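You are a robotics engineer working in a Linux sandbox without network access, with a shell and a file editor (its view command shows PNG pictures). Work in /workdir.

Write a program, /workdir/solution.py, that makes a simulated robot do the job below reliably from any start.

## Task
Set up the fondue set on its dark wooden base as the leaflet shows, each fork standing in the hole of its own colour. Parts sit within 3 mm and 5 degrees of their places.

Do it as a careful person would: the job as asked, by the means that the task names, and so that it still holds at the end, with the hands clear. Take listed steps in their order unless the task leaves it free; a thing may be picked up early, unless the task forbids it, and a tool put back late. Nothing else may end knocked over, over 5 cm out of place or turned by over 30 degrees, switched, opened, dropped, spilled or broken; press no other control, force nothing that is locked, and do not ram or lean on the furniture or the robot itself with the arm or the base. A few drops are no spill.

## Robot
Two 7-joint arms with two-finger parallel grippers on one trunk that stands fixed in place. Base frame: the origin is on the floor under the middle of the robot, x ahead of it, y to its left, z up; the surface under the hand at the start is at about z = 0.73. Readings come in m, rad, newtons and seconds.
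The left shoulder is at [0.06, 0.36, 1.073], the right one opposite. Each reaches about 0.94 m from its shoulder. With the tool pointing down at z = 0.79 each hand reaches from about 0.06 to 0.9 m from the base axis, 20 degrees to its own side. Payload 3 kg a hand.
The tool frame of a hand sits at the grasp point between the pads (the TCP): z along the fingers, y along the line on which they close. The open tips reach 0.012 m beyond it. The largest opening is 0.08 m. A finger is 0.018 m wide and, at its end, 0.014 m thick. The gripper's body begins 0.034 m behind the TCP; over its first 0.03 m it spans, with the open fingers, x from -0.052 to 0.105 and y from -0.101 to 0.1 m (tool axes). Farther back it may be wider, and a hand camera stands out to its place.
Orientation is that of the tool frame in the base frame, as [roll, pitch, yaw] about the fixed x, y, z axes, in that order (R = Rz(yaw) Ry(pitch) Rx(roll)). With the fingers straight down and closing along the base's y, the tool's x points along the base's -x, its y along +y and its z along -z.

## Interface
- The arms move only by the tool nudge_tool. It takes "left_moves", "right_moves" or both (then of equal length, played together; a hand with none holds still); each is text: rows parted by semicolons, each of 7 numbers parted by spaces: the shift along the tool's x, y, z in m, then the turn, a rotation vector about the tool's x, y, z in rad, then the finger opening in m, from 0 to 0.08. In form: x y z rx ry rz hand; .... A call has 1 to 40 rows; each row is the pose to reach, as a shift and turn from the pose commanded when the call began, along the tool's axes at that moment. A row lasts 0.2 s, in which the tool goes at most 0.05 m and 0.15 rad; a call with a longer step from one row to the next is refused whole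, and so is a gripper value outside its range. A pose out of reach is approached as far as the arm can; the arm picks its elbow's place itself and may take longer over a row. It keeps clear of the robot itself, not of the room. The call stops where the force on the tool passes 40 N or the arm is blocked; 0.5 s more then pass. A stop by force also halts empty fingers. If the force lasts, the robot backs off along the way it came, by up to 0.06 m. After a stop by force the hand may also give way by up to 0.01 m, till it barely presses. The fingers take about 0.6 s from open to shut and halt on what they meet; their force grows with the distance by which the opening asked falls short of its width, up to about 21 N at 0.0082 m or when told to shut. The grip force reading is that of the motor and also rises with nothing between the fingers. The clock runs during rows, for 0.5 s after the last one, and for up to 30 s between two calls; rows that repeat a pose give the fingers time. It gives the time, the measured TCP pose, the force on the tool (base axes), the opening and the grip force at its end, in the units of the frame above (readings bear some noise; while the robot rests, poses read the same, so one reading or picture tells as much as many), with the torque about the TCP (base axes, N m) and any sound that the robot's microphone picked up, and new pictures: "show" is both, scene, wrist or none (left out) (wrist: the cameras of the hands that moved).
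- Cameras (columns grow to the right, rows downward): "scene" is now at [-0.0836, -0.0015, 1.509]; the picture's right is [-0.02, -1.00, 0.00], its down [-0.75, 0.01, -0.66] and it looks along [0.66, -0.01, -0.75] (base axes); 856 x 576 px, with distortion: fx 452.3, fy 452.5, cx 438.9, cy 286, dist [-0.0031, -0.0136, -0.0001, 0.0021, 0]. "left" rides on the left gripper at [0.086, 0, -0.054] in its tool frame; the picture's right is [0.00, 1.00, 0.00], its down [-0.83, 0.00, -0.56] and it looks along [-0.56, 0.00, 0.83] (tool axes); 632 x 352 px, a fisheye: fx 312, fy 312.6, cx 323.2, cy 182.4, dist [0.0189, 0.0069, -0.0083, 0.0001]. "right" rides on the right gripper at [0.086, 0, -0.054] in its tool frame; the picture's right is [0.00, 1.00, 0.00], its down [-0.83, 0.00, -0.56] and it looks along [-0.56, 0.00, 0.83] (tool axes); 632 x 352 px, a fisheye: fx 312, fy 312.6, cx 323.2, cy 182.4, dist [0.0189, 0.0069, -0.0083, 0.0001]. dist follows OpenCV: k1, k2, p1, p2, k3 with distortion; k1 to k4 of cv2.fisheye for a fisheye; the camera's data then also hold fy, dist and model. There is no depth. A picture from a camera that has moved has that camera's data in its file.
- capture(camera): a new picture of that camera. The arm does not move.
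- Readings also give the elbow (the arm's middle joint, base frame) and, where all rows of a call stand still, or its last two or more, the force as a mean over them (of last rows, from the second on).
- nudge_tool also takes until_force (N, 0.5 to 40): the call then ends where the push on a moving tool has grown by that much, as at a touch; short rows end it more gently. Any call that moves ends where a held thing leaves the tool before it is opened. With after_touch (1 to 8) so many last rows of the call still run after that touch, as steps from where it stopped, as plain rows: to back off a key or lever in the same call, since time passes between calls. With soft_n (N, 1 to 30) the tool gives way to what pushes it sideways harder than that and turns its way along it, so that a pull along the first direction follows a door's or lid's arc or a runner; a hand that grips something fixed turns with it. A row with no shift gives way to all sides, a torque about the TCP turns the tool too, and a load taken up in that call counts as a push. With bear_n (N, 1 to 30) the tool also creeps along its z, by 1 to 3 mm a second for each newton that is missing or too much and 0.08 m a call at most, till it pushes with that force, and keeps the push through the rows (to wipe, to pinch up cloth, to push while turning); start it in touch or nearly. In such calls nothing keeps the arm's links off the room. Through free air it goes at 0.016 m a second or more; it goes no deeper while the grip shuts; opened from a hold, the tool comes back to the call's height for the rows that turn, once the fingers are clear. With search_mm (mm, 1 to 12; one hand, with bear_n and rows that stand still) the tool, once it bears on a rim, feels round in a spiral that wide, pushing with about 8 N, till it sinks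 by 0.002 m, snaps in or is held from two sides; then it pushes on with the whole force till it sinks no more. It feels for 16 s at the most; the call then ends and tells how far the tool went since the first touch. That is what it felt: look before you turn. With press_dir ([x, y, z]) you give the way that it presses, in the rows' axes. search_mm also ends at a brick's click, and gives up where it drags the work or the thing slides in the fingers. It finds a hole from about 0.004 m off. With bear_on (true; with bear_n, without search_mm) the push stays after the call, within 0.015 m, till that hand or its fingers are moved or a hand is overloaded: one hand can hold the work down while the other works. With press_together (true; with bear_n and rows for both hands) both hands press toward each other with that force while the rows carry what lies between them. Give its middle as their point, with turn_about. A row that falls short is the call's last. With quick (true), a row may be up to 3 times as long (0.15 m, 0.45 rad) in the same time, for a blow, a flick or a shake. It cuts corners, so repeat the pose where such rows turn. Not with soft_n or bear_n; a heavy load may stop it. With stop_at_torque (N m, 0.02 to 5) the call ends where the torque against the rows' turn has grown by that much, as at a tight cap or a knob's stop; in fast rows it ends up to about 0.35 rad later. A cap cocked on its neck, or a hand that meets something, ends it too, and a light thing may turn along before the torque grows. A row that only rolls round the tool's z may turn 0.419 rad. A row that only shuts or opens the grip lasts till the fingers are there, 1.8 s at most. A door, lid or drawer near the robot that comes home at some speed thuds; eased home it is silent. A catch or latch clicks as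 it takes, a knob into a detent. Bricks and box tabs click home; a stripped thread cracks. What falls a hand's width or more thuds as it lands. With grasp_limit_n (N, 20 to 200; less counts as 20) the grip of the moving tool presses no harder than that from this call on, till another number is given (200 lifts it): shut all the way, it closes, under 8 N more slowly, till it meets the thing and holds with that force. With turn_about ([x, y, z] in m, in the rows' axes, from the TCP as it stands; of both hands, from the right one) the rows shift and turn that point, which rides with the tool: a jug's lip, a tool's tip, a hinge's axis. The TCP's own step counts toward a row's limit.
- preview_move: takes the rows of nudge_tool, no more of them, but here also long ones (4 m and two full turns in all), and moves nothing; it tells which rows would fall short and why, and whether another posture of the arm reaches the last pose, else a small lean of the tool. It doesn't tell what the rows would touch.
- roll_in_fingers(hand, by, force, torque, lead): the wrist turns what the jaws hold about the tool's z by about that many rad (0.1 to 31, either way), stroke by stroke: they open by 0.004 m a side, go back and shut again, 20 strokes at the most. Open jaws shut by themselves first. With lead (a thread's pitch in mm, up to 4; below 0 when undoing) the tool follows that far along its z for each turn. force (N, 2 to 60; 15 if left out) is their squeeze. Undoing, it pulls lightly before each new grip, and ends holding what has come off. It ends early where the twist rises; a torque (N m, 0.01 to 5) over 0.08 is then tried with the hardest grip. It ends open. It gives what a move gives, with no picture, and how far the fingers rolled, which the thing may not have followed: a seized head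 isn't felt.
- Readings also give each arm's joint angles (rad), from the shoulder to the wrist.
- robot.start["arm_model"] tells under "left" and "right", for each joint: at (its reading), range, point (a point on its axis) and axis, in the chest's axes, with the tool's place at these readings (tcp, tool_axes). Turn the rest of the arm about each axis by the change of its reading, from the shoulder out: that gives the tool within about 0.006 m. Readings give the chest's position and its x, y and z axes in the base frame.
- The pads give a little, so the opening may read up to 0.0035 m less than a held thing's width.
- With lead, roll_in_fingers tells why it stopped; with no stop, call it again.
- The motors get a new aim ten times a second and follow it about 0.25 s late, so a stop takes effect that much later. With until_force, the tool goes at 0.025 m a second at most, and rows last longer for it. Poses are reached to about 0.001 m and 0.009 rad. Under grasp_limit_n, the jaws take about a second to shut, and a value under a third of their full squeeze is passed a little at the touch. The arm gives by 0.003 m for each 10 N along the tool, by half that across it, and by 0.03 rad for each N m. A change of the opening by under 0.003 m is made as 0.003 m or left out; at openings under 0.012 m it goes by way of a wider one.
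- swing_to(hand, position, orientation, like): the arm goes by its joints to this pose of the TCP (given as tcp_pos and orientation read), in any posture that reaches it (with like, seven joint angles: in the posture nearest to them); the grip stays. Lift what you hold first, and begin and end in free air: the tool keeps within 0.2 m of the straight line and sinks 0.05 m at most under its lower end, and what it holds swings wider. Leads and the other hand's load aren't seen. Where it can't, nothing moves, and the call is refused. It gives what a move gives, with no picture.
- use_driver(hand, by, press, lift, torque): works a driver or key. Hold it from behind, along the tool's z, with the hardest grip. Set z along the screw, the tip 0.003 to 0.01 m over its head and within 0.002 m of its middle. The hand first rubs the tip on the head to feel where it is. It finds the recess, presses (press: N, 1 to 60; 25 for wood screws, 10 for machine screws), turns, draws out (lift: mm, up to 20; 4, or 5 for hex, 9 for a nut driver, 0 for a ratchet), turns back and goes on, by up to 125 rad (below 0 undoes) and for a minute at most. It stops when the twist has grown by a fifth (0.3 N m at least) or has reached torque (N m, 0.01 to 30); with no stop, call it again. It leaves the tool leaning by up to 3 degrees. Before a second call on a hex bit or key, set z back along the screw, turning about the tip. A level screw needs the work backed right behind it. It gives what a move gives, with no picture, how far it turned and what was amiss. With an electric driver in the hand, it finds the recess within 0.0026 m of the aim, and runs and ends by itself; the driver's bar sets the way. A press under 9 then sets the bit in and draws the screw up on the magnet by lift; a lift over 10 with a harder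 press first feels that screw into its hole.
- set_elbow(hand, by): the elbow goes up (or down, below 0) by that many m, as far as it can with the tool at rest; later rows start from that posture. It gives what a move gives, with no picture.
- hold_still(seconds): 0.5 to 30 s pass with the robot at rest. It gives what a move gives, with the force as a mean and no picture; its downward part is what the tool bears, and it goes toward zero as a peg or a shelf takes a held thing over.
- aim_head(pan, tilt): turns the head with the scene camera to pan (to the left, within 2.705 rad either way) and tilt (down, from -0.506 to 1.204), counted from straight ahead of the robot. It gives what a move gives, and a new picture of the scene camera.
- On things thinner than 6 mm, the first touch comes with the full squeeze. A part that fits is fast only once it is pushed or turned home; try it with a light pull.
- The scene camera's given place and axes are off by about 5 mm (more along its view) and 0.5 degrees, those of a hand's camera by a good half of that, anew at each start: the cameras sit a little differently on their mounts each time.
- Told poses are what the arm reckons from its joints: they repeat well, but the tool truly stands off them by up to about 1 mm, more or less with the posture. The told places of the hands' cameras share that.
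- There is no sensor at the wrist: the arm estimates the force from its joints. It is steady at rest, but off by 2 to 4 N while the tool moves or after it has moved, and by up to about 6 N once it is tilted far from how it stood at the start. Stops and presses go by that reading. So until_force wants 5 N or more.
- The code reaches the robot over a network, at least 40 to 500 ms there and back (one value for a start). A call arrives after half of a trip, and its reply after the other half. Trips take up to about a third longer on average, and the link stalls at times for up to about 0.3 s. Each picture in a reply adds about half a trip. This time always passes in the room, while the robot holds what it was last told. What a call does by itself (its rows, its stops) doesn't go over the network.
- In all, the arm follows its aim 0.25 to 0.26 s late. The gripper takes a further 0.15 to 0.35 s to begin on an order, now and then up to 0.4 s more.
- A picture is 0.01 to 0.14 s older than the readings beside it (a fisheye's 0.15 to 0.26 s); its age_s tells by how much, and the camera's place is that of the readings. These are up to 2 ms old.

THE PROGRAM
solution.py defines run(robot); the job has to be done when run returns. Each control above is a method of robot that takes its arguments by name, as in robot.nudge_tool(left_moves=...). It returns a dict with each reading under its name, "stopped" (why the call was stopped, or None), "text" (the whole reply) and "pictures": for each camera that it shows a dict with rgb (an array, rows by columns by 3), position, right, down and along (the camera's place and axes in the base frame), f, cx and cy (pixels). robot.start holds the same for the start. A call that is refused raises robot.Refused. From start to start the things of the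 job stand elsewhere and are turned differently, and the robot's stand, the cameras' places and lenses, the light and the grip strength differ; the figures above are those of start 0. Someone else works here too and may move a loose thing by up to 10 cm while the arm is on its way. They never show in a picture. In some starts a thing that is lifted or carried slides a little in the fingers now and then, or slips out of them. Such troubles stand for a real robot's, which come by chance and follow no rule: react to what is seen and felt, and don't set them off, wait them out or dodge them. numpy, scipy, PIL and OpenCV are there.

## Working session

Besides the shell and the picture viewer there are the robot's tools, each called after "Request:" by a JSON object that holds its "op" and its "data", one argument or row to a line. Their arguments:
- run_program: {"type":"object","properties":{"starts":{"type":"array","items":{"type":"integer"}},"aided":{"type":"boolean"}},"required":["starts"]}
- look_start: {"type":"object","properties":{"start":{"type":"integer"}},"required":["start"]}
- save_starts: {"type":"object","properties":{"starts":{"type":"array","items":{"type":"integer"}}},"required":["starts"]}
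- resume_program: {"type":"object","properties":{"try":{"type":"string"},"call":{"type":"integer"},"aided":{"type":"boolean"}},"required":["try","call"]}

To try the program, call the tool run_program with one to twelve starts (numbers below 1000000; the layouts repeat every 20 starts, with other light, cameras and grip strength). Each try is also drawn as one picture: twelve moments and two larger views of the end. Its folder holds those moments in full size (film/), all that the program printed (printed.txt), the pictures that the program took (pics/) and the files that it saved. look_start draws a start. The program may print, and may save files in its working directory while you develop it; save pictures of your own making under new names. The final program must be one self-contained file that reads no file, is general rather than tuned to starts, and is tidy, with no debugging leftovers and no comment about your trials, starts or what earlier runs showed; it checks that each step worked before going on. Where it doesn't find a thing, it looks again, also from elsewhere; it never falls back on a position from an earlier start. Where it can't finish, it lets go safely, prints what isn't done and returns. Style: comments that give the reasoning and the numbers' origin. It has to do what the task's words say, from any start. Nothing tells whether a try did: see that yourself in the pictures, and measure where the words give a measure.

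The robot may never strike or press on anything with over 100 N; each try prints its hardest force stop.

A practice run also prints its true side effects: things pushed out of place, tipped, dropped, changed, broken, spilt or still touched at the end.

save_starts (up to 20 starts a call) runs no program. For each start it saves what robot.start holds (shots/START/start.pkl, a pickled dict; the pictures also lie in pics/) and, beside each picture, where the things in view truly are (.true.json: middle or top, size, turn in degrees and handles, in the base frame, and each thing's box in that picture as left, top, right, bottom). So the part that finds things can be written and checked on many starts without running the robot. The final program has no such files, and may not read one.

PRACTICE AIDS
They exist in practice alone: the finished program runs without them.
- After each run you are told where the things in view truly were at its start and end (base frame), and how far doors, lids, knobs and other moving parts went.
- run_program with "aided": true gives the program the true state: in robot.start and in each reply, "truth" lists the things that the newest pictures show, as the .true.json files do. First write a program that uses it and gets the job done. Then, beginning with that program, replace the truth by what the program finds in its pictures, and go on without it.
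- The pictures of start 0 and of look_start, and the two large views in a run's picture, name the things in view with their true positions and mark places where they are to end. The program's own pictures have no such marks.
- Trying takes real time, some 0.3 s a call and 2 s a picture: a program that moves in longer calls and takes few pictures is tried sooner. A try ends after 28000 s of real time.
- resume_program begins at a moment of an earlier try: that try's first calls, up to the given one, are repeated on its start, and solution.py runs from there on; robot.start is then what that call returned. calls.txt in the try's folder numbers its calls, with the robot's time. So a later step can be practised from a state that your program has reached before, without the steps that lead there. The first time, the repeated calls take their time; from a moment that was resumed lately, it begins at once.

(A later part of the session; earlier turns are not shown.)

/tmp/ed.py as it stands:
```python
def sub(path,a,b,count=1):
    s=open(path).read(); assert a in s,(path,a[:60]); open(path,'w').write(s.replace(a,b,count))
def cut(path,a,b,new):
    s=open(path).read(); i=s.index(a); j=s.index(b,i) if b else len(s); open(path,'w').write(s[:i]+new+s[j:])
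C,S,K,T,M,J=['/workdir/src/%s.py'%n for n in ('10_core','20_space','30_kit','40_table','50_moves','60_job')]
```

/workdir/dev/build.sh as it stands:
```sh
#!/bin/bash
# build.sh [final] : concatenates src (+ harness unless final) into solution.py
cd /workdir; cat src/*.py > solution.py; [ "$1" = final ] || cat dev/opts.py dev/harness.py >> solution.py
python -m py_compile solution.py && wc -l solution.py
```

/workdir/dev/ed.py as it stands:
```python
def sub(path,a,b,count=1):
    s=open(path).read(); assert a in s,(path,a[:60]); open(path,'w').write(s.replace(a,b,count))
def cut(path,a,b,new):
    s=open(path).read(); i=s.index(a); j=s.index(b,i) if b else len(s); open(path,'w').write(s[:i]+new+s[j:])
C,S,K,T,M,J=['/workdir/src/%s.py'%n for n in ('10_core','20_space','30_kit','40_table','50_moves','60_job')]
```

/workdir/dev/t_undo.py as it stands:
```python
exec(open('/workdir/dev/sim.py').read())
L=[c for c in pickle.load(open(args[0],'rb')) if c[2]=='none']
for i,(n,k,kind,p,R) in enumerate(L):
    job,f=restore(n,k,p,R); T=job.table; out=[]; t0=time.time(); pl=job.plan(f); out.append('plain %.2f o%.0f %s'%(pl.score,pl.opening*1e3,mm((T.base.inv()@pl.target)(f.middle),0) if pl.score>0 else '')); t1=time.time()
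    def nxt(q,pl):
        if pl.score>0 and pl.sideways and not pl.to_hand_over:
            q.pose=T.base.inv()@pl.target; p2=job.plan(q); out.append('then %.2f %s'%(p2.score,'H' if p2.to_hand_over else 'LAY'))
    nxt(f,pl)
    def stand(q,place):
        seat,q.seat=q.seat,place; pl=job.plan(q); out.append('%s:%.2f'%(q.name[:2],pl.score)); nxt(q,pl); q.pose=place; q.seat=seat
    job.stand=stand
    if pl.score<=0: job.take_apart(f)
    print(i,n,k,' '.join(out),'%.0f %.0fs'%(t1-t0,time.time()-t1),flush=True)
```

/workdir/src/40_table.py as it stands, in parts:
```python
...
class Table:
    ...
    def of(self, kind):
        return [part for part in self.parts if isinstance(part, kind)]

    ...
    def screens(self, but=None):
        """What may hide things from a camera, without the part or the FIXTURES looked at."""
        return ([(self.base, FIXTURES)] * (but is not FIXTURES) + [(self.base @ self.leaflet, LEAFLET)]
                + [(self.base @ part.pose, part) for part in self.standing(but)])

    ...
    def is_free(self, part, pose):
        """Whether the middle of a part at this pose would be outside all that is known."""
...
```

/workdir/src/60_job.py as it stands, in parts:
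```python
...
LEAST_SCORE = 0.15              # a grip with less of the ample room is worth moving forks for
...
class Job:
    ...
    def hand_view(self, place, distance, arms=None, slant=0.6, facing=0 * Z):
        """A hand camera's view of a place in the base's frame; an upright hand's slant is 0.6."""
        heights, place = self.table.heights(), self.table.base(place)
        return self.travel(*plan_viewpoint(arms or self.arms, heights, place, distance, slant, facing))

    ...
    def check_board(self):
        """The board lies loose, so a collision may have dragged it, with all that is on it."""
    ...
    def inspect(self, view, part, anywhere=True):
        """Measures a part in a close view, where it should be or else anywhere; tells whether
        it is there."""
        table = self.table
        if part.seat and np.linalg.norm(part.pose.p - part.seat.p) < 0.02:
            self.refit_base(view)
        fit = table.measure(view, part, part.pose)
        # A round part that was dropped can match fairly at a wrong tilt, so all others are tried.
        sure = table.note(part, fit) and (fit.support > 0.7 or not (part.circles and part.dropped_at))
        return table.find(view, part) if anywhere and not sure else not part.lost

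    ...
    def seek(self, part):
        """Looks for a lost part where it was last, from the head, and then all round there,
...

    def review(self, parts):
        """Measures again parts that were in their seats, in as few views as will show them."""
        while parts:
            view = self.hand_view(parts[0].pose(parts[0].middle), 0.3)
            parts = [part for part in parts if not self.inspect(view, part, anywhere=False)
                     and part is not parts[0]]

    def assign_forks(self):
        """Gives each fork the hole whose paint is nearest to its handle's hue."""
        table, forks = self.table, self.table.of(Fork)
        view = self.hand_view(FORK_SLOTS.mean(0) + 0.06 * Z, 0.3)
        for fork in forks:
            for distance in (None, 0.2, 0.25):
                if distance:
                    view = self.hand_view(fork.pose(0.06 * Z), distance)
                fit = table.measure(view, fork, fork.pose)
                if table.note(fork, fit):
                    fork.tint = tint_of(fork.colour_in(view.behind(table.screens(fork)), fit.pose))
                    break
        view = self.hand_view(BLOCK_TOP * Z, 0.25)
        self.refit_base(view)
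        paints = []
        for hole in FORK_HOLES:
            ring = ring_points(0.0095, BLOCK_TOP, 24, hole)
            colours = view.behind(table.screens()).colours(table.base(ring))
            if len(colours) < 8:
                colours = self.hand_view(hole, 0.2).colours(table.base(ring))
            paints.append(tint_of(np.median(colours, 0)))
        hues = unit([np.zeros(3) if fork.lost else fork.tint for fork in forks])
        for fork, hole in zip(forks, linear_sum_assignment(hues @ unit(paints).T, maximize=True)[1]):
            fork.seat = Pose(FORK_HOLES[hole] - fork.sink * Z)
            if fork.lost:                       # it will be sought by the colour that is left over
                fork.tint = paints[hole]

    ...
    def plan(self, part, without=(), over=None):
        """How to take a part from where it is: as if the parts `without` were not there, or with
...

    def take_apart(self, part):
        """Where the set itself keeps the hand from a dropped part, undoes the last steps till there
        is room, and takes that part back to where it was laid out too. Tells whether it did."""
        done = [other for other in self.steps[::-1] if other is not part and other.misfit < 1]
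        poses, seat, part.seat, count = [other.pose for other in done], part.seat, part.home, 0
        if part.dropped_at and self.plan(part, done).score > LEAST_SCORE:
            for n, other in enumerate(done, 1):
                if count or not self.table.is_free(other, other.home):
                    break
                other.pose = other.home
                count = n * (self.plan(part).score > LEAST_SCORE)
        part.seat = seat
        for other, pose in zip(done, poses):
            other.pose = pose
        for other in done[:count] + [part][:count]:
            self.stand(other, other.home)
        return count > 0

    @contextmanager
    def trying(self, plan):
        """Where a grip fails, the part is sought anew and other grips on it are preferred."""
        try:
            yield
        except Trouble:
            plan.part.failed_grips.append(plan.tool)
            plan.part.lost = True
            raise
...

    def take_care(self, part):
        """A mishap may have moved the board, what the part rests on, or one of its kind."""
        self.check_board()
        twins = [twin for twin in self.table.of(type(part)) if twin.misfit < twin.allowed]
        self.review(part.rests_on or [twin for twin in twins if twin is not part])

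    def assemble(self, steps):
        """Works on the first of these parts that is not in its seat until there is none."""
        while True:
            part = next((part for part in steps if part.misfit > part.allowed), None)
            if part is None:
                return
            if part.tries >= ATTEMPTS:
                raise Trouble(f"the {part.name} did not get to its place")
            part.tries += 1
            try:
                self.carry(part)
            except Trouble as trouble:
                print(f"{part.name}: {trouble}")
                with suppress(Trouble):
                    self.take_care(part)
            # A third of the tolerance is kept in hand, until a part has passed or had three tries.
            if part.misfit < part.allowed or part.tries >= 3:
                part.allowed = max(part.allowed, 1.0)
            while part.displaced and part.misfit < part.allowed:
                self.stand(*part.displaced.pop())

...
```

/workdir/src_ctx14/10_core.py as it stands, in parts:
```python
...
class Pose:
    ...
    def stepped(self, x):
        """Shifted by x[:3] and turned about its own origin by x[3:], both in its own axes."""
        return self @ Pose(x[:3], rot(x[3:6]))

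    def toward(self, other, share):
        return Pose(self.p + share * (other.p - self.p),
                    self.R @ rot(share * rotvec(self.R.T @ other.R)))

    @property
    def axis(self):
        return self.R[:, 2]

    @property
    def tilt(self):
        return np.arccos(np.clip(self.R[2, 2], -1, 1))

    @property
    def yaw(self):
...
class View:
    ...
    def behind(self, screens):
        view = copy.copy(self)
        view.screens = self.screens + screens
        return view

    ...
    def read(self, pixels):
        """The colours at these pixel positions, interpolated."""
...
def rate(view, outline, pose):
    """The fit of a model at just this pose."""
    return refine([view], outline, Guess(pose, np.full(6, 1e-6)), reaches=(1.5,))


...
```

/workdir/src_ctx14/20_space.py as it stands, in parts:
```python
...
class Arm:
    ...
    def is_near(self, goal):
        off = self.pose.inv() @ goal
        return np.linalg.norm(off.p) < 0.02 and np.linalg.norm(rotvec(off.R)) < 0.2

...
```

```bash
cd /workdir && cat > /tmp/e.py <<'E'
exec(open('/workdir/dev/ed.py').read())
cut(J,'    def review(','    def assign_forks(','''    def review(self, parts):
        """Measures again parts that were in their seats, in as few views as will show them. One
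        that is covered even in its own view is taken to be still there."""
        def is_seen(part):
            sight = rate(view.behind(self.table.screens(part)), part.outline, self.table.base @ part.pose)
            return sight.in_view > 0.3 and self.inspect(view, part, anywhere=False)

        while parts:
            view = self.hand_view(parts[0].pose(parts[0].middle), 0.3)
            parts = [part for part in parts if not is_seen(part) and part is not parts[0]]

''')
cut(J,'    def take_apart(','    @contextmanager','''    def take_apart(self, part):
        """Where the set itself, or what fell on it, keeps the hand from a part, takes the last parts
        back to where they were laid out till there is room, and then that one. Tells whether it did."""
        moved = [other for other in self.steps[::-1] if other is not part and not other.is_near(other.home)]
        poses, seat, part.seat, count = [other.pose for other in moved], part.seat, part.home, 0
        if not part.is_near(part.home) and self.plan(part, moved).score > LEAST_SCORE:
            for n, other in enumerate(moved, 1):
                if count or not self.table.is_free(other, other.home):
                    break
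                other.pose = other.home
                count = n * (self.plan(part).score > LEAST_SCORE)
        part.seat = seat
        for other, pose in zip(moved, poses):
            other.pose = pose
        for other in moved[:count] + [part][:count]:
            self.stand(other, other.home)
        return count > 0

''')
cut(J,'    def take_care(','    def assemble(','''    def take_care(self, part):
        """A mishap may have moved the board, what the part rests on, or one of its kind. A part
        that has come down at its seat hides what is under it, but shows that it is there."""
        self.check_board()
        if not part.rests_on:
            self.review([twin for twin in self.table.of(type(part))
                         if twin is not part and twin.misfit < twin.allowed])
            return
        if part.lost:
            self.seek(part)
        if not part.is_near(part.seat):
            self.review(part.rests_on)

''')
sub(J,"if part.seat and np.linalg.norm(part.pose.p - part.seat.p) < 0.02:","if part.seat and part.is_near(part.seat):")
sub(K,'''    @property
    def aim(self):''','''    def is_near(self, pose):
        return np.linalg.norm(self.pose(self.middle) - pose(self.middle)) < 0.02

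    @property
    def aim(self):''')
E
python /tmp/e.py; cat > dev/opts.py <<'E'

OPTS=dict(cap=700)
E
dev/build.sh; (python dev/t_undo.py dev/fall_leg_2.pkl | head -4)
```

```text
2678 solution.py
0 5 4 plain 0.33 o30 [ 444. -118.   -2.] then 1.00 H 3 1s
1 13 4 plain -6.98 o38  le:1.00 le:0.33 then 0.88 H 3 7s
2 15 4 plain -4.55 o38  3 3s
3 9 4 plain -5.10 o38  3 3s
Traceback (most recent call last):
  File "/workdir/dev/t_undo.py", line 13, in <module>
    print(i,n,k,' '.join(out),'%.0f %.0fs'%(t1-t0,time.time()-t1),flush=True)
    ~~~~~^^^^^^^^^^^^^^^^^^^^^^^^^^^^^^^^^^^^^^^^^^^^^^^^^^^^^^^^^^^^^^^^^^^^
BrokenPipeError: [Errno 32] Broken pipe
Exception ignored on flushing sys.stdout:
BrokenPipeError: [Errno 32] Broken pipe
```

Request:
{"op": "run_program", "data": {
  "starts": [332,333,334,335,336,337,338,339,344,347,348,350],
  "aided": true
}}

```text
start 332: the program ran to its end; ended at 885 s after 193 calls; force stops 0; side effects: none; picture: runs/032_start332/film.png
truly, at the start (base frame, m): burner cup middle [0.466, 0.21, 0.757], turned 140.0 degrees; burner crown middle [0.45, 0.106, 0.748], turned -153.0 degrees; stand leg middle [0.515, -0.1, 0.786], turned 90.0 degrees; stand leg middle [0.515, -0.145, 0.786], turned 90.0 degrees; stand leg middle [0.515, -0.19, 0.786], turned 90.0 degrees; pot ring middle [0.695, -0.38, 0.751], turned 90.0 degrees; cheese pot middle [0.669, 0.327, 0.779], turned -20.0 degrees; splash collar middle [0.537, -0.3, 0.751], turned 90.0 degrees; fondue fork middle [0.525, 0.303, 0.836], turned 90.0 degrees; fondue fork middle [0.525, 0.177, 0.836], turned 90.0 degrees; fondue fork middle [0.525, 0.345, 0.836], turned 90.0 degrees; fondue fork middle [0.525, 0.135, 0.836], turned 90.0 degrees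; fondue fork middle [0.525, 0.261, 0.836], turned 90.0 degrees; fondue fork middle [0.525, 0.219, 0.836], turned 90.0 degrees; peg middle [0.355, 0.305, 0.738], turned -175.0 degrees; peg middle [0.36, 0.25, 0.738], turned 174.0 degrees
truly, at the end (base frame, m): burner cup middle [0.677, -0.05, 0.767], turned 102.0 degrees; burner crown middle [0.677, -0.05, 0.79], turned -151.0 degrees; stand leg middle [0.707, -0.101, 0.794], turned 91.0 degrees; stand leg middle [0.618, -0.05, 0.794], turned 90.0 degrees; pot ring middle [0.677, -0.051, 0.833], turned -150.0 degrees; cheese pot middle [0.678, -0.05, 0.871], turned -90.0 degrees; splash collar middle [0.679, -0.051, 0.915], turned 112.0 degrees; fondue fork middle [0.727, -0.177, 0.846], turned 90.0 degrees; fondue fork middle [0.482, -0.164, 0.745], turned -7.0 degrees; fondue fork middle [0.525, 0.345, 0.836], turned 90.0 degrees; fondue fork middle [0.525, 0.135, 0.836], turned 90.0 degrees; fondue fork middle [0.525, 0.261, 0.836], turned 90.0 degrees; fondue fork middle [0.525, 0.219, 0.836], turned 90.0 degrees; teal t-shirt middle [0.418, 0.628, 0.752], its own corners (two of the hem, then the upper outer ends) [[0.376, 0.648, 0.731], [0.411, 0.614, 0.752], [0.334, 0.695, 0.733], [0.386, 0.554, 0.731]], the middle of its top edge [0.518, 0.706, 0.734], 24% lying open
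 TROUBLES #141 SLIP, #149 no grip on the fork had room and reach, #156 no grip on the fork had room and reach, #162 no grip on the fork had room and reach, #169 no grip on the fork had room and reach, #175 no grip on the fork had room and reach, #182 no grip on the fork had room and reach, #188 no grip on the fork had room and reach, #192 the fork did not get to its place misfits cu0.2 cr0.2 le0.2 le0.1 le0.2 ri0.2 po0.6 co0.5 fo0.3 foinf fo177.6 fo70.9 fo79.9 fo58.9 ['Not done: the fork did not get to its place. Not in place: fork, fork, fork, fork, fork.\n']

start 333: the program ran to its end; ended at 1229 s after 290 calls; force stops 0; side effects: none; picture: runs/032_start333/film.png
truly, at the start (base frame, m): burner cup middle [0.467, 0.183, 0.757], turned -133.0 degrees; burner crown middle [0.438, 0.014, 0.747], turned 125.0 degrees; stand leg middle [0.515, -0.1, 0.786], turned 90.0 degrees; stand leg middle [0.515, -0.145, 0.786], turned 90.0 degrees; stand leg middle [0.515, -0.19, 0.786], turned 90.0 degrees; pot ring middle [0.695, -0.38, 0.751], turned 90.0 degrees; cheese pot middle [0.715, 0.303, 0.779], turned 54.0 degrees; splash collar middle [0.537, -0.3, 0.751], turned 90.0 degrees; fondue fork middle [0.525, 0.303, 0.836], turned 90.0 degrees; fondue fork middle [0.525, 0.177, 0.836], turned 90.0 degrees; fondue fork middle [0.525, 0.345, 0.836], turned 90.0 degrees; fondue fork middle [0.525, 0.135, 0.836], turned 90.0 degrees; fondue fork middle [0.525, 0.261, 0.836], turned 90.0 degrees; fondue fork middle [0.525, 0.219, 0.836], turned 90.0 degrees; fondue base middle [0.677, -0.05, 0.761], turned 90.0 degrees; fondue parts board middle [0.615, -0.05, 0.749], turned 90.0 degrees
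truly, at the end (base frame, m): burner cup middle [0.677, -0.049, 0.767], turned -155.0 degrees; burner crown middle [0.676, -0.049, 0.79], turned 58.0 degrees; stand leg middle [0.707, 0.001, 0.794], turned 151.0 degrees; stand leg middle [0.707, -0.101, 0.794], turned 91.0 degrees; stand leg middle [0.618, -0.05, 0.794], turned 90.0 degrees; pot ring middle [0.677, -0.049, 0.833], turned -150.0 degrees; cheese pot middle [0.677, -0.049, 0.871], turned 90.0 degrees; splash collar middle [0.679, -0.05, 0.915], turned 107.0 degrees; fondue fork middle [0.727, -0.177, 0.846], turned 90.0 degrees; fondue fork middle [0.677, -0.176, 0.846], turned 90.0 degrees; fondue fork middle [0.627, -0.177, 0.846], turned 91.0 degrees; fondue fork middle [0.959, 0.17, 0.736], turned -160.0 degrees; fondue fork middle [0.525, 0.261, 0.836], turned 90.0 degrees; fondue fork middle [0.525, 0.219, 0.836], turned 90.0 degrees; teal t-shirt middle [0.418, 0.628, 0.752], its own corners (two of the hem, then the upper outer ends) [[0.376, 0.648, 0.731], [0.411, 0.614, 0.752], [0.334, 0.695, 0.733], [0.386, 0.554, 0.731]], the middle of its top edge [0.517, 0.706, 0.734], 24% lying open
 TROUBLES #39 the fingers closed on 0.0 mm, not on the crown, #165 the fork has slid too far in the fingers to be c, #181 SLIP, #233 SLIP, #241 no grip on the fork had room and reach, #248 no grip on the fork had room and reach, #255 no grip on the fork had room and reach, #263 no grip on the fork had room and reach, #270 no grip on the fork had room and reach, #278 no grip on the fork had room and reach, #285 no grip on the fork had room and reach, #289 the fork did not get to its place misfits cu0.2 cr0.4 le0.3 le0.2 le0.2 ri0.2 po0.3 co0.4 fo0.3 fo0.2 fo0.2 foinf fo80.4 fo59.2 ['Not done: the fork did not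 get to its place. Not in place: fork, fork, fork.\n']

start 334: the program ran to its end; ended at 778 s after 238 calls; force stops 0; side effects: none; picture: runs/032_start334/film.png
truly, at the start (base frame, m): burner cup middle [0.59, -0.081, 0.757], turned 36.0 degrees; burner crown middle [0.48, -0.016, 0.742], turned 96.0 degrees; stand leg middle [0.565, -0.15, 0.786], turned 90.0 degrees; stand leg middle [0.565, -0.195, 0.786], turned 90.0 degrees; stand leg middle [0.565, -0.24, 0.786], turned 90.0 degrees; pot ring middle [0.745, -0.43, 0.751], turned 90.0 degrees; cheese pot middle [0.803, 0.189, 0.779], turned 26.0 degrees; splash collar middle [0.587, -0.35, 0.751], turned 90.0 degrees; fondue fork middle [0.575, 0.253, 0.836], turned 90.0 degrees; fondue fork middle [0.575, 0.127, 0.836], turned 90.0 degrees; fondue fork middle [0.575, 0.295, 0.836], turned 90.0 degrees; fondue fork middle [0.575, 0.085, 0.836], turned 90.0 degrees; fondue fork middle [0.575, 0.211, 0.836], turned 90.0 degrees; fondue fork middle [0.575, 0.169, 0.836], turned 90.0 degrees; peg middle [0.405, 0.255, 0.738], turned -175.0 degrees; fondue leaflet middle [0.4, -0.3, 0.863], turned 90.0 degrees
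truly, at the end (base frame, m): burner cup middle [0.726, -0.099, 0.767], turned 31.0 degrees; burner crown middle [0.726, -0.1, 0.79], turned 31.0 degrees; stand leg middle [0.757, -0.049, 0.794], turned 175.0 degrees; stand leg middle [0.756, -0.151, 0.794], turned 112.0 degrees; stand leg middle [0.668, -0.1, 0.794], turned 99.0 degrees; pot ring middle [0.727, -0.1, 0.833], turned -150.0 degrees; cheese pot middle [0.727, -0.1, 0.871], turned 91.0 degrees; splash collar middle [0.728, -0.1, 0.915], turned 88.0 degrees; fondue fork middle [0.777, -0.227, 0.846], turned 90.0 degrees; fondue fork middle [0.727, -0.227, 0.846], turned 90.0 degrees; fondue fork middle [0.677, -0.227, 0.846], turned 90.0 degrees; fondue fork middle [0.777, 0.027, 0.846], turned -90.0 degrees; fondue fork middle [0.727, 0.027, 0.846], turned 90.0 degrees; fondue fork middle [0.676, 0.027, 0.846], turned 90.0 degrees; teal t-shirt middle [0.468, 0.578, 0.752], its own corners (two of the hem, then the upper outer ends) [[0.426, 0.598, 0.731], [0.461, 0.564, 0.752], [0.384, 0.645, 0.733], [0.436, 0.504, 0.731]], the middle of its top edge [0.568, 0.656, 0.734], 24% lying open; fondue leaflet middle [0.4, -0.3, 0.863], turned 90.0 degrees
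 TROUBLES #210 the fork has slid too far in the fingers to be c misfits cu0.6 cr0.3 le0.3 le0.3 le0.3 ri0.2 po0.1 co0.8 fo0.7 fo0.2 fo0.3 fo0.2 fo0.3 fo0.1 []

start 335: the program ran to its end; ended at 757 s after 210 calls; force stops 0; side effects: none; picture: runs/032_start335/film.png
truly, at the start (base frame, m): burner cup middle [0.481, 0.031, 0.752], turned -64.0 degrees; burner crown middle [0.594, 0.059, 0.751], turned -144.0 degrees; stand leg middle [0.565, -0.1, 0.786], turned 90.0 degrees; stand leg middle [0.565, -0.145, 0.786], turned 90.0 degrees; stand leg middle [0.565, -0.19, 0.786], turned 90.0 degrees; pot ring middle [0.745, -0.38, 0.751], turned 90.0 degrees; cheese pot middle [0.828, 0.233, 0.778], turned -165.0 degrees; splash collar middle [0.587, -0.3, 0.751], turned 90.0 degrees; fondue fork middle [0.575, 0.303, 0.836], turned 90.0 degrees; fondue fork middle [0.575, 0.177, 0.836], turned 90.0 degrees; fondue fork middle [0.575, 0.345, 0.836], turned 90.0 degrees; fondue fork middle [0.575, 0.135, 0.836], turned 90.0 degrees; fondue fork middle [0.575, 0.261, 0.836], turned 90.0 degrees; fondue fork middle [0.575, 0.219, 0.836], turned 90.0 degrees; fondue leaflet middle [0.4, -0.25, 0.863], turned 90.0 degrees; fondue base middle [0.727, -0.05, 0.761], turned 90.0 degrees
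truly, at the end (base frame, m): burner cup middle [0.728, -0.049, 0.767], turned -131.0 degrees; burner crown middle [0.728, -0.049, 0.79], turned -90.0 degrees; stand leg middle [0.757, 0.001, 0.794], turned -157.0 degrees; stand leg middle [0.756, -0.101, 0.794], turned 151.0 degrees; stand leg middle [0.668, -0.05, 0.794], turned 90.0 degrees; pot ring middle [0.727, -0.049, 0.833], turned -150.0 degrees; cheese pot middle [0.726, -0.05, 0.871], turned -90.0 degrees; splash collar middle [0.727, -0.05, 0.915], turned 89.0 degrees; fondue fork middle [0.777, -0.176, 0.846], turned -90.0 degrees; fondue fork middle [0.727, -0.177, 0.846], turned 90.0 degrees; fondue fork middle [0.677, -0.177, 0.846], turned -90.0 degrees; fondue fork middle [0.777, 0.077, 0.846], turned 90.0 degrees; fondue fork middle [0.727, 0.078, 0.846], turned 90.0 degrees; fondue fork middle [0.677, 0.077, 0.846], turned 90.0 degrees; teal t-shirt middle [0.468, 0.628, 0.752], its own corners (two of the hem, then the upper outer ends) [[0.426, 0.648, 0.731], [0.461, 0.614, 0.752], [0.384, 0.695, 0.733], [0.436, 0.554, 0.731]], the middle of its top edge [0.567, 0.706, 0.734], 24% lying open
 TROUBLES  misfits cu0.4 cr0.2 le0.2 le0.2 le0.2 ri0.3 po0.2 co0.5 fo0.2 fo0.1 fo0.2 fo0.2 fo0.4 fo0.2 []

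start 336: the program ran to its end; ended at 738 s after 216 calls; force stops 0; side effects: none; picture: runs/032_start336/film.png
truly, at the start (base frame, m): burner cup middle [0.553, 0.081, 0.756], turned 30.0 degrees; burner crown middle [0.648, 0.016, 0.751], turned 106.0 degrees; stand leg middle [0.615, -0.1, 0.786], turned 90.0 degrees; stand leg middle [0.615, -0.145, 0.786], turned 90.0 degrees; stand leg middle [0.615, -0.19, 0.786], turned 90.0 degrees; pot ring middle [0.795, -0.38, 0.751], turned 90.0 degrees; cheese pot middle [0.82, 0.277, 0.779], turned 87.0 degrees; splash collar middle [0.637, -0.3, 0.751], turned 90.0 degrees; fondue fork middle [0.625, 0.303, 0.836], turned 90.0 degrees; fondue fork middle [0.625, 0.177, 0.836], turned 90.0 degrees; fondue fork middle [0.625, 0.345, 0.836], turned 90.0 degrees; fondue fork middle [0.625, 0.135, 0.836], turned 90.0 degrees; fondue fork middle [0.625, 0.261, 0.836], turned 90.0 degrees; fondue fork middle [0.625, 0.219, 0.836], turned 90.0 degrees; peg middle [0.46, 0.25, 0.738], turned 174.0 degrees; peg middle [0.455, 0.305, 0.738], turned -175.0 degrees
truly, at the end (base frame, m): burner cup middle [0.778, -0.05, 0.767], turned -61.0 degrees; burner crown middle [0.777, -0.051, 0.79], turned 30.0 degrees; stand leg middle [0.807, 0.002, 0.794], turned -105.0 degrees; stand leg middle [0.807, -0.1, 0.794], turned -111.0 degrees; stand leg middle [0.718, -0.05, 0.794], turned 82.0 degrees; pot ring middle [0.777, -0.049, 0.833], turned -150.0 degrees; cheese pot middle [0.778, -0.049, 0.871], turned 91.0 degrees; splash collar middle [0.778, -0.049, 0.915], turned 45.0 degrees; fondue fork middle [0.827, -0.177, 0.846], turned 90.0 degrees; fondue fork middle [0.777, -0.177,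 0.846], turned 90.0 degrees; fondue fork middle [0.827, 0.077, 0.846], turned -90.0 degrees; fondue fork middle [0.727, -0.177, 0.846], turned 90.0 degrees; fondue fork middle [0.777, 0.077, 0.846], turned 90.0 degrees; fondue fork middle [0.727, 0.077, 0.846], turned 90.0 degrees; teal t-shirt middle [0.518, 0.628, 0.752], its own corners (two of the hem, then the upper outer ends) [[0.476, 0.648, 0.731], [0.511, 0.614, 0.752], [0.434, 0.695, 0.733], [0.486, 0.554, 0.731]], the middle of its top edge [0.617, 0.706, 0.734], 24% lying open
 TROUBLES  misfits cu0.5 cr0.3 le0.4 le0.2 le0.3 ri0.2 po0.4 co0.7 fo0.7 fo0.0 fo0.3 fo0.7 fo0.8 fo0.6 []

start 337: the program ran to its end; ended at 620 s after 191 calls; force stops 0; side effects: none; picture: runs/032_start337/film.png
truly, at the start (base frame, m): burner cup middle [0.557, -0.079, 0.757], turned 9.0 degrees; burner crown middle [0.439, -0.018, 0.747], turned -55.0 degrees; stand leg middle [0.515, -0.15, 0.786], turned 90.0 degrees; stand leg middle [0.515, -0.195, 0.786], turned 90.0 degrees; stand leg middle [0.515, -0.24, 0.786], turned 90.0 degrees; pot ring middle [0.695, -0.43, 0.751], turned 90.0 degrees; cheese pot middle [0.75, 0.181, 0.779], turned 7.0 degrees; splash collar middle [0.537, -0.35, 0.751], turned 90.0 degrees; fondue fork middle [0.525, 0.253, 0.836], turned 90.0 degrees; fondue fork middle [0.525, 0.127, 0.836], turned 90.0 degrees; fondue fork middle [0.525, 0.295, 0.836], turned 90.0 degrees; fondue fork middle [0.525, 0.085, 0.836], turned 90.0 degrees; fondue fork middle [0.525, 0.211, 0.836], turned 90.0 degrees; fondue fork middle [0.525, 0.169, 0.836], turned 90.0 degrees; fondue leaflet middle [0.35, -0.3, 0.863], turned 90.0 degrees; fondue parts board middle [0.615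, -0.1, 0.749], turned 90.0 degrees
truly, at the end (base frame, m): burner cup middle [0.678, -0.1, 0.767], turned 9.0 degrees; burner crown middle [0.677, -0.099, 0.79], turned -90.0 degrees; stand leg middle [0.706, -0.151, 0.794], turned 83.0 degrees; stand leg middle [0.618, -0.1, 0.794], turned 99.0 degrees; pot ring middle [0.676, -0.101, 0.833], turned -150.0 degrees; cheese pot middle [0.677, -0.101, 0.871], turned 90.0 degrees; splash collar middle [0.677, -0.102, 0.915], turned 120.0 degrees; fondue fork middle [0.727, -0.226, 0.846], turned 90.0 degrees; fondue fork middle [0.677, -0.226, 0.846], turned 90.0 degrees; fondue fork middle [0.627, -0.227, 0.846], turned -89.0 degrees; fondue fork middle [0.727, 0.028, 0.846], turned 90.0 degrees; fondue fork middle [0.677, 0.027, 0.846], turned 90.0 degrees; fondue fork middle [0.627, 0.027, 0.846], turned 90.0 degrees; teal t-shirt middle [0.418, 0.578, 0.752], its own corners (two of the hem, then the upper outer ends) [[0.376, 0.598, 0.731], [0.411, 0.564, 0.752], [0.334, 0.645, 0.733], [0.386, 0.504, 0.731]], the middle of its top edge [0.517, 0.656, 0.734], 24% lying open; fondue leaflet middle [0.35, -0.3, 0.863], turned 90.0 degrees
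 TROUBLES  misfits cu0.4 cr0.3 le0.1 le0.3 le0.2 ri0.4 po0.2 co0.4 fo0.4 fo0.6 fo0.1 fo0.3 fo0.1 fo0.1 []

start 338: the program ran to its end; ended at 623 s after 193 calls; force stops 0; side effects: none; picture: runs/032_start338/film.png
truly, at the start (base frame, m): burner cup middle [0.454, 0.238, 0.756], turned 128.0 degrees; burner crown middle [0.497, 0.06, 0.751], turned 149.0 degrees; stand leg middle [0.515, -0.1, 0.786], turned 90.0 degrees; stand leg middle [0.515, -0.145, 0.786], turned 90.0 degrees; stand leg middle [0.515, -0.19, 0.786], turned 90.0 degrees; pot ring middle [0.695, -0.38, 0.751], turned 90.0 degrees; cheese pot middle [0.708, 0.3, 0.779], turned -31.0 degrees; splash collar middle [0.537, -0.3, 0.751], turned 90.0 degrees; fondue fork middle [0.525, 0.303, 0.836], turned 90.0 degrees; fondue fork middle [0.525, 0.177, 0.836], turned 90.0 degrees; fondue fork middle [0.525, 0.345, 0.836], turned 90.0 degrees; fondue fork middle [0.525, 0.135, 0.836], turned 90.0 degrees; fondue fork middle [0.525, 0.261, 0.836], turned 90.0 degrees; fondue fork middle [0.525, 0.219, 0.836], turned 90.0 degrees; fondue leaflet middle [0.35, -0.25, 0.863], turned 90.0 degrees; fondue parts board middle [0.615, -0.05, 0.749], turned 90.0 degrees
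truly, at the end (base frame, m): burner cup middle [0.677, -0.05, 0.767], turned 145.0 degrees; burner crown middle [0.677, -0.05, 0.79], turned -150.0 degrees; stand leg middle [0.707, -0.101, 0.794], turned 83.0 degrees; stand leg middle [0.618, -0.05, 0.794], turned 90.0 degrees; pot ring middle [0.677, -0.051, 0.833], turned -150.0 degrees; cheese pot middle [0.678, -0.05, 0.871], turned -90.0 degrees; splash collar middle [0.678, -0.051, 0.915], turned 105.0 degrees; fondue fork middle [0.727, -0.177, 0.846], turned 90.0 degrees; fondue fork middle [0.677, -0.177, 0.846], turned 90.0 degrees; fondue fork middle [0.627, -0.177, 0.846], turned -90.0 degrees; fondue fork middle [0.727, 0.077, 0.846], turned 90.0 degrees; fondue fork middle [0.677, 0.077, 0.846], turned 90.0 degrees; fondue fork middle [0.627, 0.077, 0.846], turned 90.0 degrees; teal t-shirt middle [0.418, 0.628, 0.752], its own corners (two of the hem, then the upper outer ends) [[0.376, 0.648, 0.731], [0.411, 0.614, 0.752], [0.334, 0.695, 0.733], [0.386, 0.554, 0.731]], the middle of its top edge [0.518, 0.706, 0.734], 24% lying open
 TROUBLES  misfits cu0.4 cr0.3 le0.2 le0.2 le0.2 ri0.1 po0.4 co0.5 fo0.4 fo0.2 fo0.2 fo0.4 fo0.0 fo0.2 []

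start 339: the program ran to its end; ended at 797 s after 247 calls; force stops 0; side effects: none; picture: runs/032_start339/film.png
truly, at the start (base frame, m): burner cup middle [0.586, 0.106, 0.757], turned 97.0 degrees; burner crown middle [0.543, -0.064, 0.751], turned 143.0 degrees; stand leg middle [0.515, -0.15, 0.786], turned 90.0 degrees; stand leg middle [0.515, -0.195, 0.786], turned 90.0 degrees; stand leg middle [0.515, -0.24, 0.786], turned 90.0 degrees; pot ring middle [0.695, -0.43, 0.751], turned 90.0 degrees; cheese pot middle [0.652, 0.262, 0.779], turned -164.0 degrees; splash collar middle [0.537, -0.35, 0.751], turned 90.0 degrees; fondue fork middle [0.525, 0.253, 0.836], turned 90.0 degrees; fondue fork middle [0.525, 0.127, 0.836], turned 90.0 degrees; fondue fork middle [0.525, 0.295, 0.836], turned 90.0 degrees; fondue fork middle [0.525, 0.085, 0.836], turned 90.0 degrees; fondue fork middle [0.525, 0.211, 0.836], turned 90.0 degrees; fondue fork middle [0.525, 0.169, 0.836], turned 90.0 degrees; fondue base middle [0.677, -0.1, 0.761], turned 90.0 degrees; fondue parts board middle [0.615, -0.1, 0.749], turned 90.0 degrees
truly, at the end (base frame, m): burner cup middle [0.677, -0.099, 0.767], turned 93.0 degrees; burner crown middle [0.678, -0.099, 0.79], turned 150.0 degrees; stand leg middle [0.706, -0.151, 0.794], turned 90.0 degrees; stand leg middle [0.618, -0.1, 0.794], turned 98.0 degrees; pot ring middle [0.676, -0.099, 0.833], turned -150.0 degrees; cheese pot middle [0.676, -0.099, 0.871], turned 90.0 degrees; splash collar middle [0.678, -0.099, 0.915], turned 96.0 degrees; fondue fork middle [0.727, -0.227, 0.846], turned 90.0 degrees; fondue fork middle [0.677, -0.226, 0.846], turned 90.0 degrees; fondue fork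 middle [0.627, -0.227, 0.846], turned -90.0 degrees; fondue fork middle [0.727, 0.027, 0.846], turned 90.0 degrees; fondue fork middle [0.677, 0.028, 0.846], turned 90.0 degrees; fondue fork middle [0.627, 0.028, 0.846], turned 90.0 degrees; teal t-shirt middle [0.418, 0.578, 0.752], its own corners (two of the hem, then the upper outer ends) [[0.376, 0.598, 0.731], [0.411, 0.564, 0.752], [0.334, 0.645, 0.733], [0.386, 0.504, 0.731]], the middle of its top edge [0.517, 0.656, 0.734], 24% lying open; fondue leaflet middle [0.35, -0.3, 0.863], turned 90.0 degrees
 TROUBLES  misfits cu0.4 cr0.3 le0.3 le0.3 le0.2 ri0.2 po0.2 co0.3 fo0.2 fo0.5 fo0.1 fo0.4 fo0.4 fo0.1 []

start 344: the program ran to its end; ended at 1659 s after 464 calls; force stops 0; side effects: none; picture: runs/032_start344/film.png
truly, at the start (base frame, m): burner cup middle [0.713, 0.04, 0.757], turned -103.0 degrees; burner crown middle [0.809, -0.124, 0.747], turned 44.0 degrees; stand leg middle [0.735, 0.1, 0.786], turned -90.0 degrees; stand leg middle [0.735, 0.145, 0.786], turned -90.0 degrees; stand leg middle [0.735, 0.19, 0.786], turned -90.0 degrees; pot ring middle [0.555, 0.38, 0.751], turned -90.0 degrees; cheese pot middle [0.484, -0.259, 0.779], turned -173.0 degrees; splash collar middle [0.713, 0.3, 0.751], turned -90.0 degrees; fondue fork middle [0.725, -0.303, 0.836], turned -90.0 degrees; fondue fork middle [0.725, -0.177, 0.836], turned -90.0 degrees; fondue fork middle [0.725, -0.345, 0.836], turned -90.0 degrees; fondue fork middle [0.725, -0.135, 0.836], turned -90.0 degrees; fondue fork middle [0.725, -0.261, 0.836], turned -90.0 degrees; fondue fork middle [0.725, -0.219, 0.836], turned -90.0 degrees; fondue base middle [0.573, 0.05, 0.761], turned -90.0 degrees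; fondue parts board middle [0.635, 0.05, 0.749], turned -90.0 degrees
truly, at the end (base frame, m): burner cup middle [0.573, 0.05, 0.767], turned 93.0 degrees; stand leg middle [0.544, -0.001, 0.794], turned -112.0 degrees; stand leg middle [0.543, 0.101, 0.794], turned 0.0 degrees; pot ring middle [0.573, 0.049, 0.833], turned 150.0 degrees; cheese pot middle [0.573, 0.049, 0.871], turned -92.0 degrees; splash collar middle [0.573, 0.049, 0.915], turned -38.0 degrees; fondue fork middle [0.523, 0.177, 0.846], turned -90.0 degrees; fondue fork middle [0.573, 0.177, 0.846], turned -90.0 degrees; fondue fork middle [0.623, 0.176, 0.846], turned -90.0 degrees; fondue fork middle [0.523, -0.077, 0.846], turned -90.0 degrees; fondue fork middle [0.573, -0.077, 0.846], turned -90.0 degrees; fondue fork middle [0.623, -0.077, 0.846], turned -90.0 degrees; serviette middle [0.39, -0.723, 0.747], its own corners [[0.393, -0.654, 0.733], [0.321, -0.71, 0.731], [0.37, -0.859, 0.731], [0.47, -0.72, 0.731]], 34% lying open
 TROUBLES #200 SLIP, #300 no grip on the fork had room and reach, #308 SLIP, #348 nothing is there to bear the collar, #355 nothing is there to bear the collar, #416 SLIP misfits cu0.4 cr0.2 le0.1 le0.1 le0.1 ri0.1 po0.5 co0.6 fo0.6 fo0.2 fo0.4 fo0.3 fo0.2 fo0.3 []

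start 347: the program ran to its end; ended at 620 s after 191 calls; force stops 0; side effects: none; picture: runs/032_start347/film.png
truly, at the start (base frame, m): burner cup middle [0.438, -0.082, 0.753], turned 134.0 degrees; burner crown middle [0.552, -0.129, 0.751], turned -163.0 degrees; stand leg middle [0.515, -0.2, 0.786], turned 90.0 degrees; stand leg middle [0.515, -0.245, 0.786], turned 90.0 degrees; stand leg middle [0.515, -0.29, 0.786], turned 90.0 degrees; pot ring middle [0.695, -0.48, 0.751], turned 90.0 degrees; cheese pot middle [0.706, 0.232, 0.779], turned -54.0 degrees; splash collar middle [0.537, -0.4, 0.751], turned 90.0 degrees; fondue fork middle [0.525, 0.203, 0.836], turned 90.0 degrees; fondue fork middle [0.525, 0.077, 0.836], turned 90.0 degrees; fondue fork middle [0.525, 0.245, 0.836], turned 90.0 degrees; fondue fork middle [0.525, 0.035, 0.836], turned 90.0 degrees; fondue fork middle [0.525, 0.161, 0.836], turned 90.0 degrees; fondue fork middle [0.525, 0.119, 0.836], turned 90.0 degrees; fondue leaflet middle [0.35, -0.35, 0.863], turned 90.0 degrees; peg middle [0.355, 0.205, 0.738], turned -175.0 degrees
truly, at the end (base frame, m): burner cup middle [0.677, -0.15, 0.767], turned 90.0 degrees; burner crown middle [0.677, -0.15, 0.79], turned 180.0 degrees; stand leg middle [0.707, -0.2, 0.794], turned 91.0 degrees; stand leg middle [0.618, -0.149, 0.794], turned 93.0 degrees; pot ring middle [0.677, -0.15, 0.833], turned -150.0 degrees; cheese pot middle [0.677, -0.15, 0.871], turned 90.0 degrees; splash collar middle [0.677, -0.149, 0.915], turned 113.0 degrees; fondue fork middle [0.727, -0.277, 0.846], turned 90.0 degrees; fondue fork middle [0.677, -0.277, 0.846], turned 90.0 degrees; fondue fork middle [0.627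, -0.276, 0.846], turned 90.0 degrees; fondue fork middle [0.727, -0.022, 0.846], turned 90.0 degrees; fondue fork middle [0.677, -0.022, 0.846], turned 90.0 degrees; fondue fork middle [0.627, -0.022, 0.846], turned 90.0 degrees; teal t-shirt middle [0.418, 0.528, 0.752], its own corners (two of the hem, then the upper outer ends) [[0.376, 0.548, 0.731], [0.411, 0.514, 0.752], [0.334, 0.595, 0.733], [0.386, 0.454, 0.731]], the middle of its top edge [0.517, 0.606, 0.734], 24% lying open; fondue leaflet middle [0.35, -0.35, 0.863], turned 90.0 degrees
 TROUBLES  misfits cu0.2 cr0.3 le0.3 le0.1 le0.2 ri0.1 po0.2 co0.3 fo0.4 fo0.5 fo0.1 fo0.2 fo0.1 fo0.1 []

start 348: the program ran to its end; ended at 970 s after 264 calls; force stops 0; side effects: none; picture: runs/032_start348/film.png
truly, at the start (base frame, m): burner cup middle [0.53, -0.008, 0.748], turned -167.0 degrees; burner crown middle [0.554, 0.149, 0.75], turned -169.0 degrees; stand leg middle [0.615, -0.15, 0.786], turned 90.0 degrees; stand leg middle [0.615, -0.195, 0.786], turned 90.0 degrees; stand leg middle [0.615, -0.24, 0.786], turned 90.0 degrees; pot ring middle [0.795, -0.43, 0.751], turned 90.0 degrees; cheese pot middle [0.755, 0.278, 0.779], turned -171.0 degrees; splash collar middle [0.637, -0.35, 0.751], turned 90.0 degrees; fondue fork middle [0.625, 0.253, 0.836], turned 90.0 degrees; fondue fork middle [0.625, 0.127, 0.836], turned 90.0 degrees; fondue fork middle [0.625, 0.295, 0.836], turned 90.0 degrees; fondue fork middle [0.625, 0.085, 0.836], turned 90.0 degrees; fondue fork middle [0.625, 0.211, 0.836], turned 90.0 degrees; fondue fork middle [0.625, 0.169, 0.836], turned 90.0 degrees; peg middle [0.455, 0.255, 0.738], turned -175.0 degrees; fondue leaflet middle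 [0.45, -0.3, 0.863], turned 90.0 degrees
truly, at the end (base frame, m): burner cup middle [0.778, -0.1, 0.767], turned -135.0 degrees; burner crown middle [0.777, -0.1, 0.79], turned 89.0 degrees; stand leg middle [0.807, -0.049, 0.794], turned -127.0 degrees; stand leg middle [0.807, -0.151, 0.794], turned 173.0 degrees; stand leg middle [0.718, -0.1, 0.794], turned 82.0 degrees; pot ring middle [0.777, -0.1, 0.833], turned -150.0 degrees; cheese pot middle [0.778, -0.101, 0.871], turned -90.0 degrees; splash collar middle [0.777, -0.1, 0.915], turned 158.0 degrees; fondue fork middle [0.827, -0.227, 0.846], turned 90.0 degrees; fondue fork middle [0.777, -0.227, 0.846], turned 90.0 degrees; fondue fork middle [0.727, -0.227, 0.846], turned 90.0 degrees; fondue fork middle [0.827, 0.027, 0.846], turned -90.0 degrees; fondue fork middle [0.777, 0.027, 0.846], turned 90.0 degrees; fondue fork middle [0.727, 0.027, 0.846], turned 90.0 degrees; teal t-shirt middle [0.518, 0.578, 0.752], its own corners (two of the hem, then the upper outer ends) [[0.476, 0.598, 0.731], [0.511, 0.564, 0.752], [0.434, 0.645, 0.733], [0.486, 0.504, 0.731]], the middle of its top edge [0.618, 0.656, 0.734], 24% lying open; fondue leaflet middle [0.45, -0.3, 0.863], turned 90.0 degrees
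 TROUBLES #21 SLIP, #77 nothing is there to bear the leg misfits cu0.6 cr0.4 le0.2 le0.1 le0.2 ri0.2 po0.3 co0.6 fo0.6 fo0.3 fo0.1 fo0.5 fo0.1 fo0.4 []

start 350: the program ran to its end; ended at 1205 s after 315 calls; force stops 0; side effects: none; picture: runs/032_start350/film.png
truly, at the start (base frame, m): burner cup middle [0.547, -0.032, 0.754], turned -19.0 degrees; burner crown middle [0.625, -0.12, 0.751], turned 90.0 degrees; stand leg middle [0.615, -0.2, 0.786], turned 90.0 degrees; stand leg middle [0.615, -0.245, 0.786], turned 90.0 degrees; stand leg middle [0.615, -0.29, 0.786], turned 90.0 degrees; pot ring middle [0.795, -0.48, 0.751], turned 90.0 degrees; cheese pot middle [0.784, 0.103, 0.779], turned 75.0 degrees; splash collar middle [0.637, -0.4, 0.751], turned 90.0 degrees; fondue fork middle [0.625, 0.203, 0.836], turned 90.0 degrees; fondue fork middle [0.625, 0.077, 0.836], turned 90.0 degrees; fondue fork middle [0.625, 0.245, 0.836], turned 90.0 degrees; fondue fork middle [0.625, 0.035, 0.836], turned 90.0 degrees; fondue fork middle [0.625, 0.161, 0.836], turned 90.0 degrees; fondue fork middle [0.625, 0.119, 0.836], turned 90.0 degrees; fondue leaflet middle [0.45, -0.35, 0.863], turned 90.0 degrees; peg middle [0.455, 0.205, 0.738], turned -175.0 degrees
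truly, at the end (base frame, m): burner cup middle [0.777, -0.15, 0.767], turned 55.0 degrees; burner crown middle [0.778, -0.15, 0.79], turned 119.0 degrees; stand leg middle [0.807, -0.099, 0.794], turned -165.0 degrees; stand leg middle [0.807, -0.201, 0.794], turned 166.0 degrees; stand leg middle [0.718, -0.15, 0.794], turned 76.0 degrees; pot ring middle [0.776, -0.15, 0.833], turned -150.0 degrees; cheese pot middle [0.778, -0.15, 0.871], turned 90.0 degrees; splash collar middle [0.778, -0.151, 0.915], turned 90.0 degrees; fondue fork middle [0.827, -0.277, 0.846], turned 90.0 degrees; fondue fork middle [0.777, -0.276, 0.846], turned 90.0 degrees; fondue fork middle [0.727, -0.276, 0.846], turned 90.0 degrees; fondue fork middle [0.827, -0.022, 0.846], turned 90.0 degrees; fondue fork middle [0.777, -0.023, 0.846], turned 90.0 degrees; fondue fork middle [0.727, -0.022, 0.846], turned -90.0 degrees; teal t-shirt middle [0.518, 0.528, 0.752], its own corners (two of the hem, then the upper outer ends) [[0.476, 0.548, 0.731], [0.511, 0.514, 0.752], [0.434, 0.595, 0.733], [0.486, 0.454, 0.731]], the middle of its top edge [0.617, 0.606, 0.734], 24% lying open; fondue leaflet middle [0.45, -0.35, 0.863], turned 90.0 degrees
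 TROUBLES #94 the fingers closed on 0.0 mm, not on the pot, #108 the fork has slid too far in the fingers to be c misfits cu0.2 cr0.3 le0.3 le0.2 le0.3 ri0.3 po0.3 co0.4 fo0.5 fo0.6 fo0.2 fo0.4 fo0.5 fo0.2 []
```

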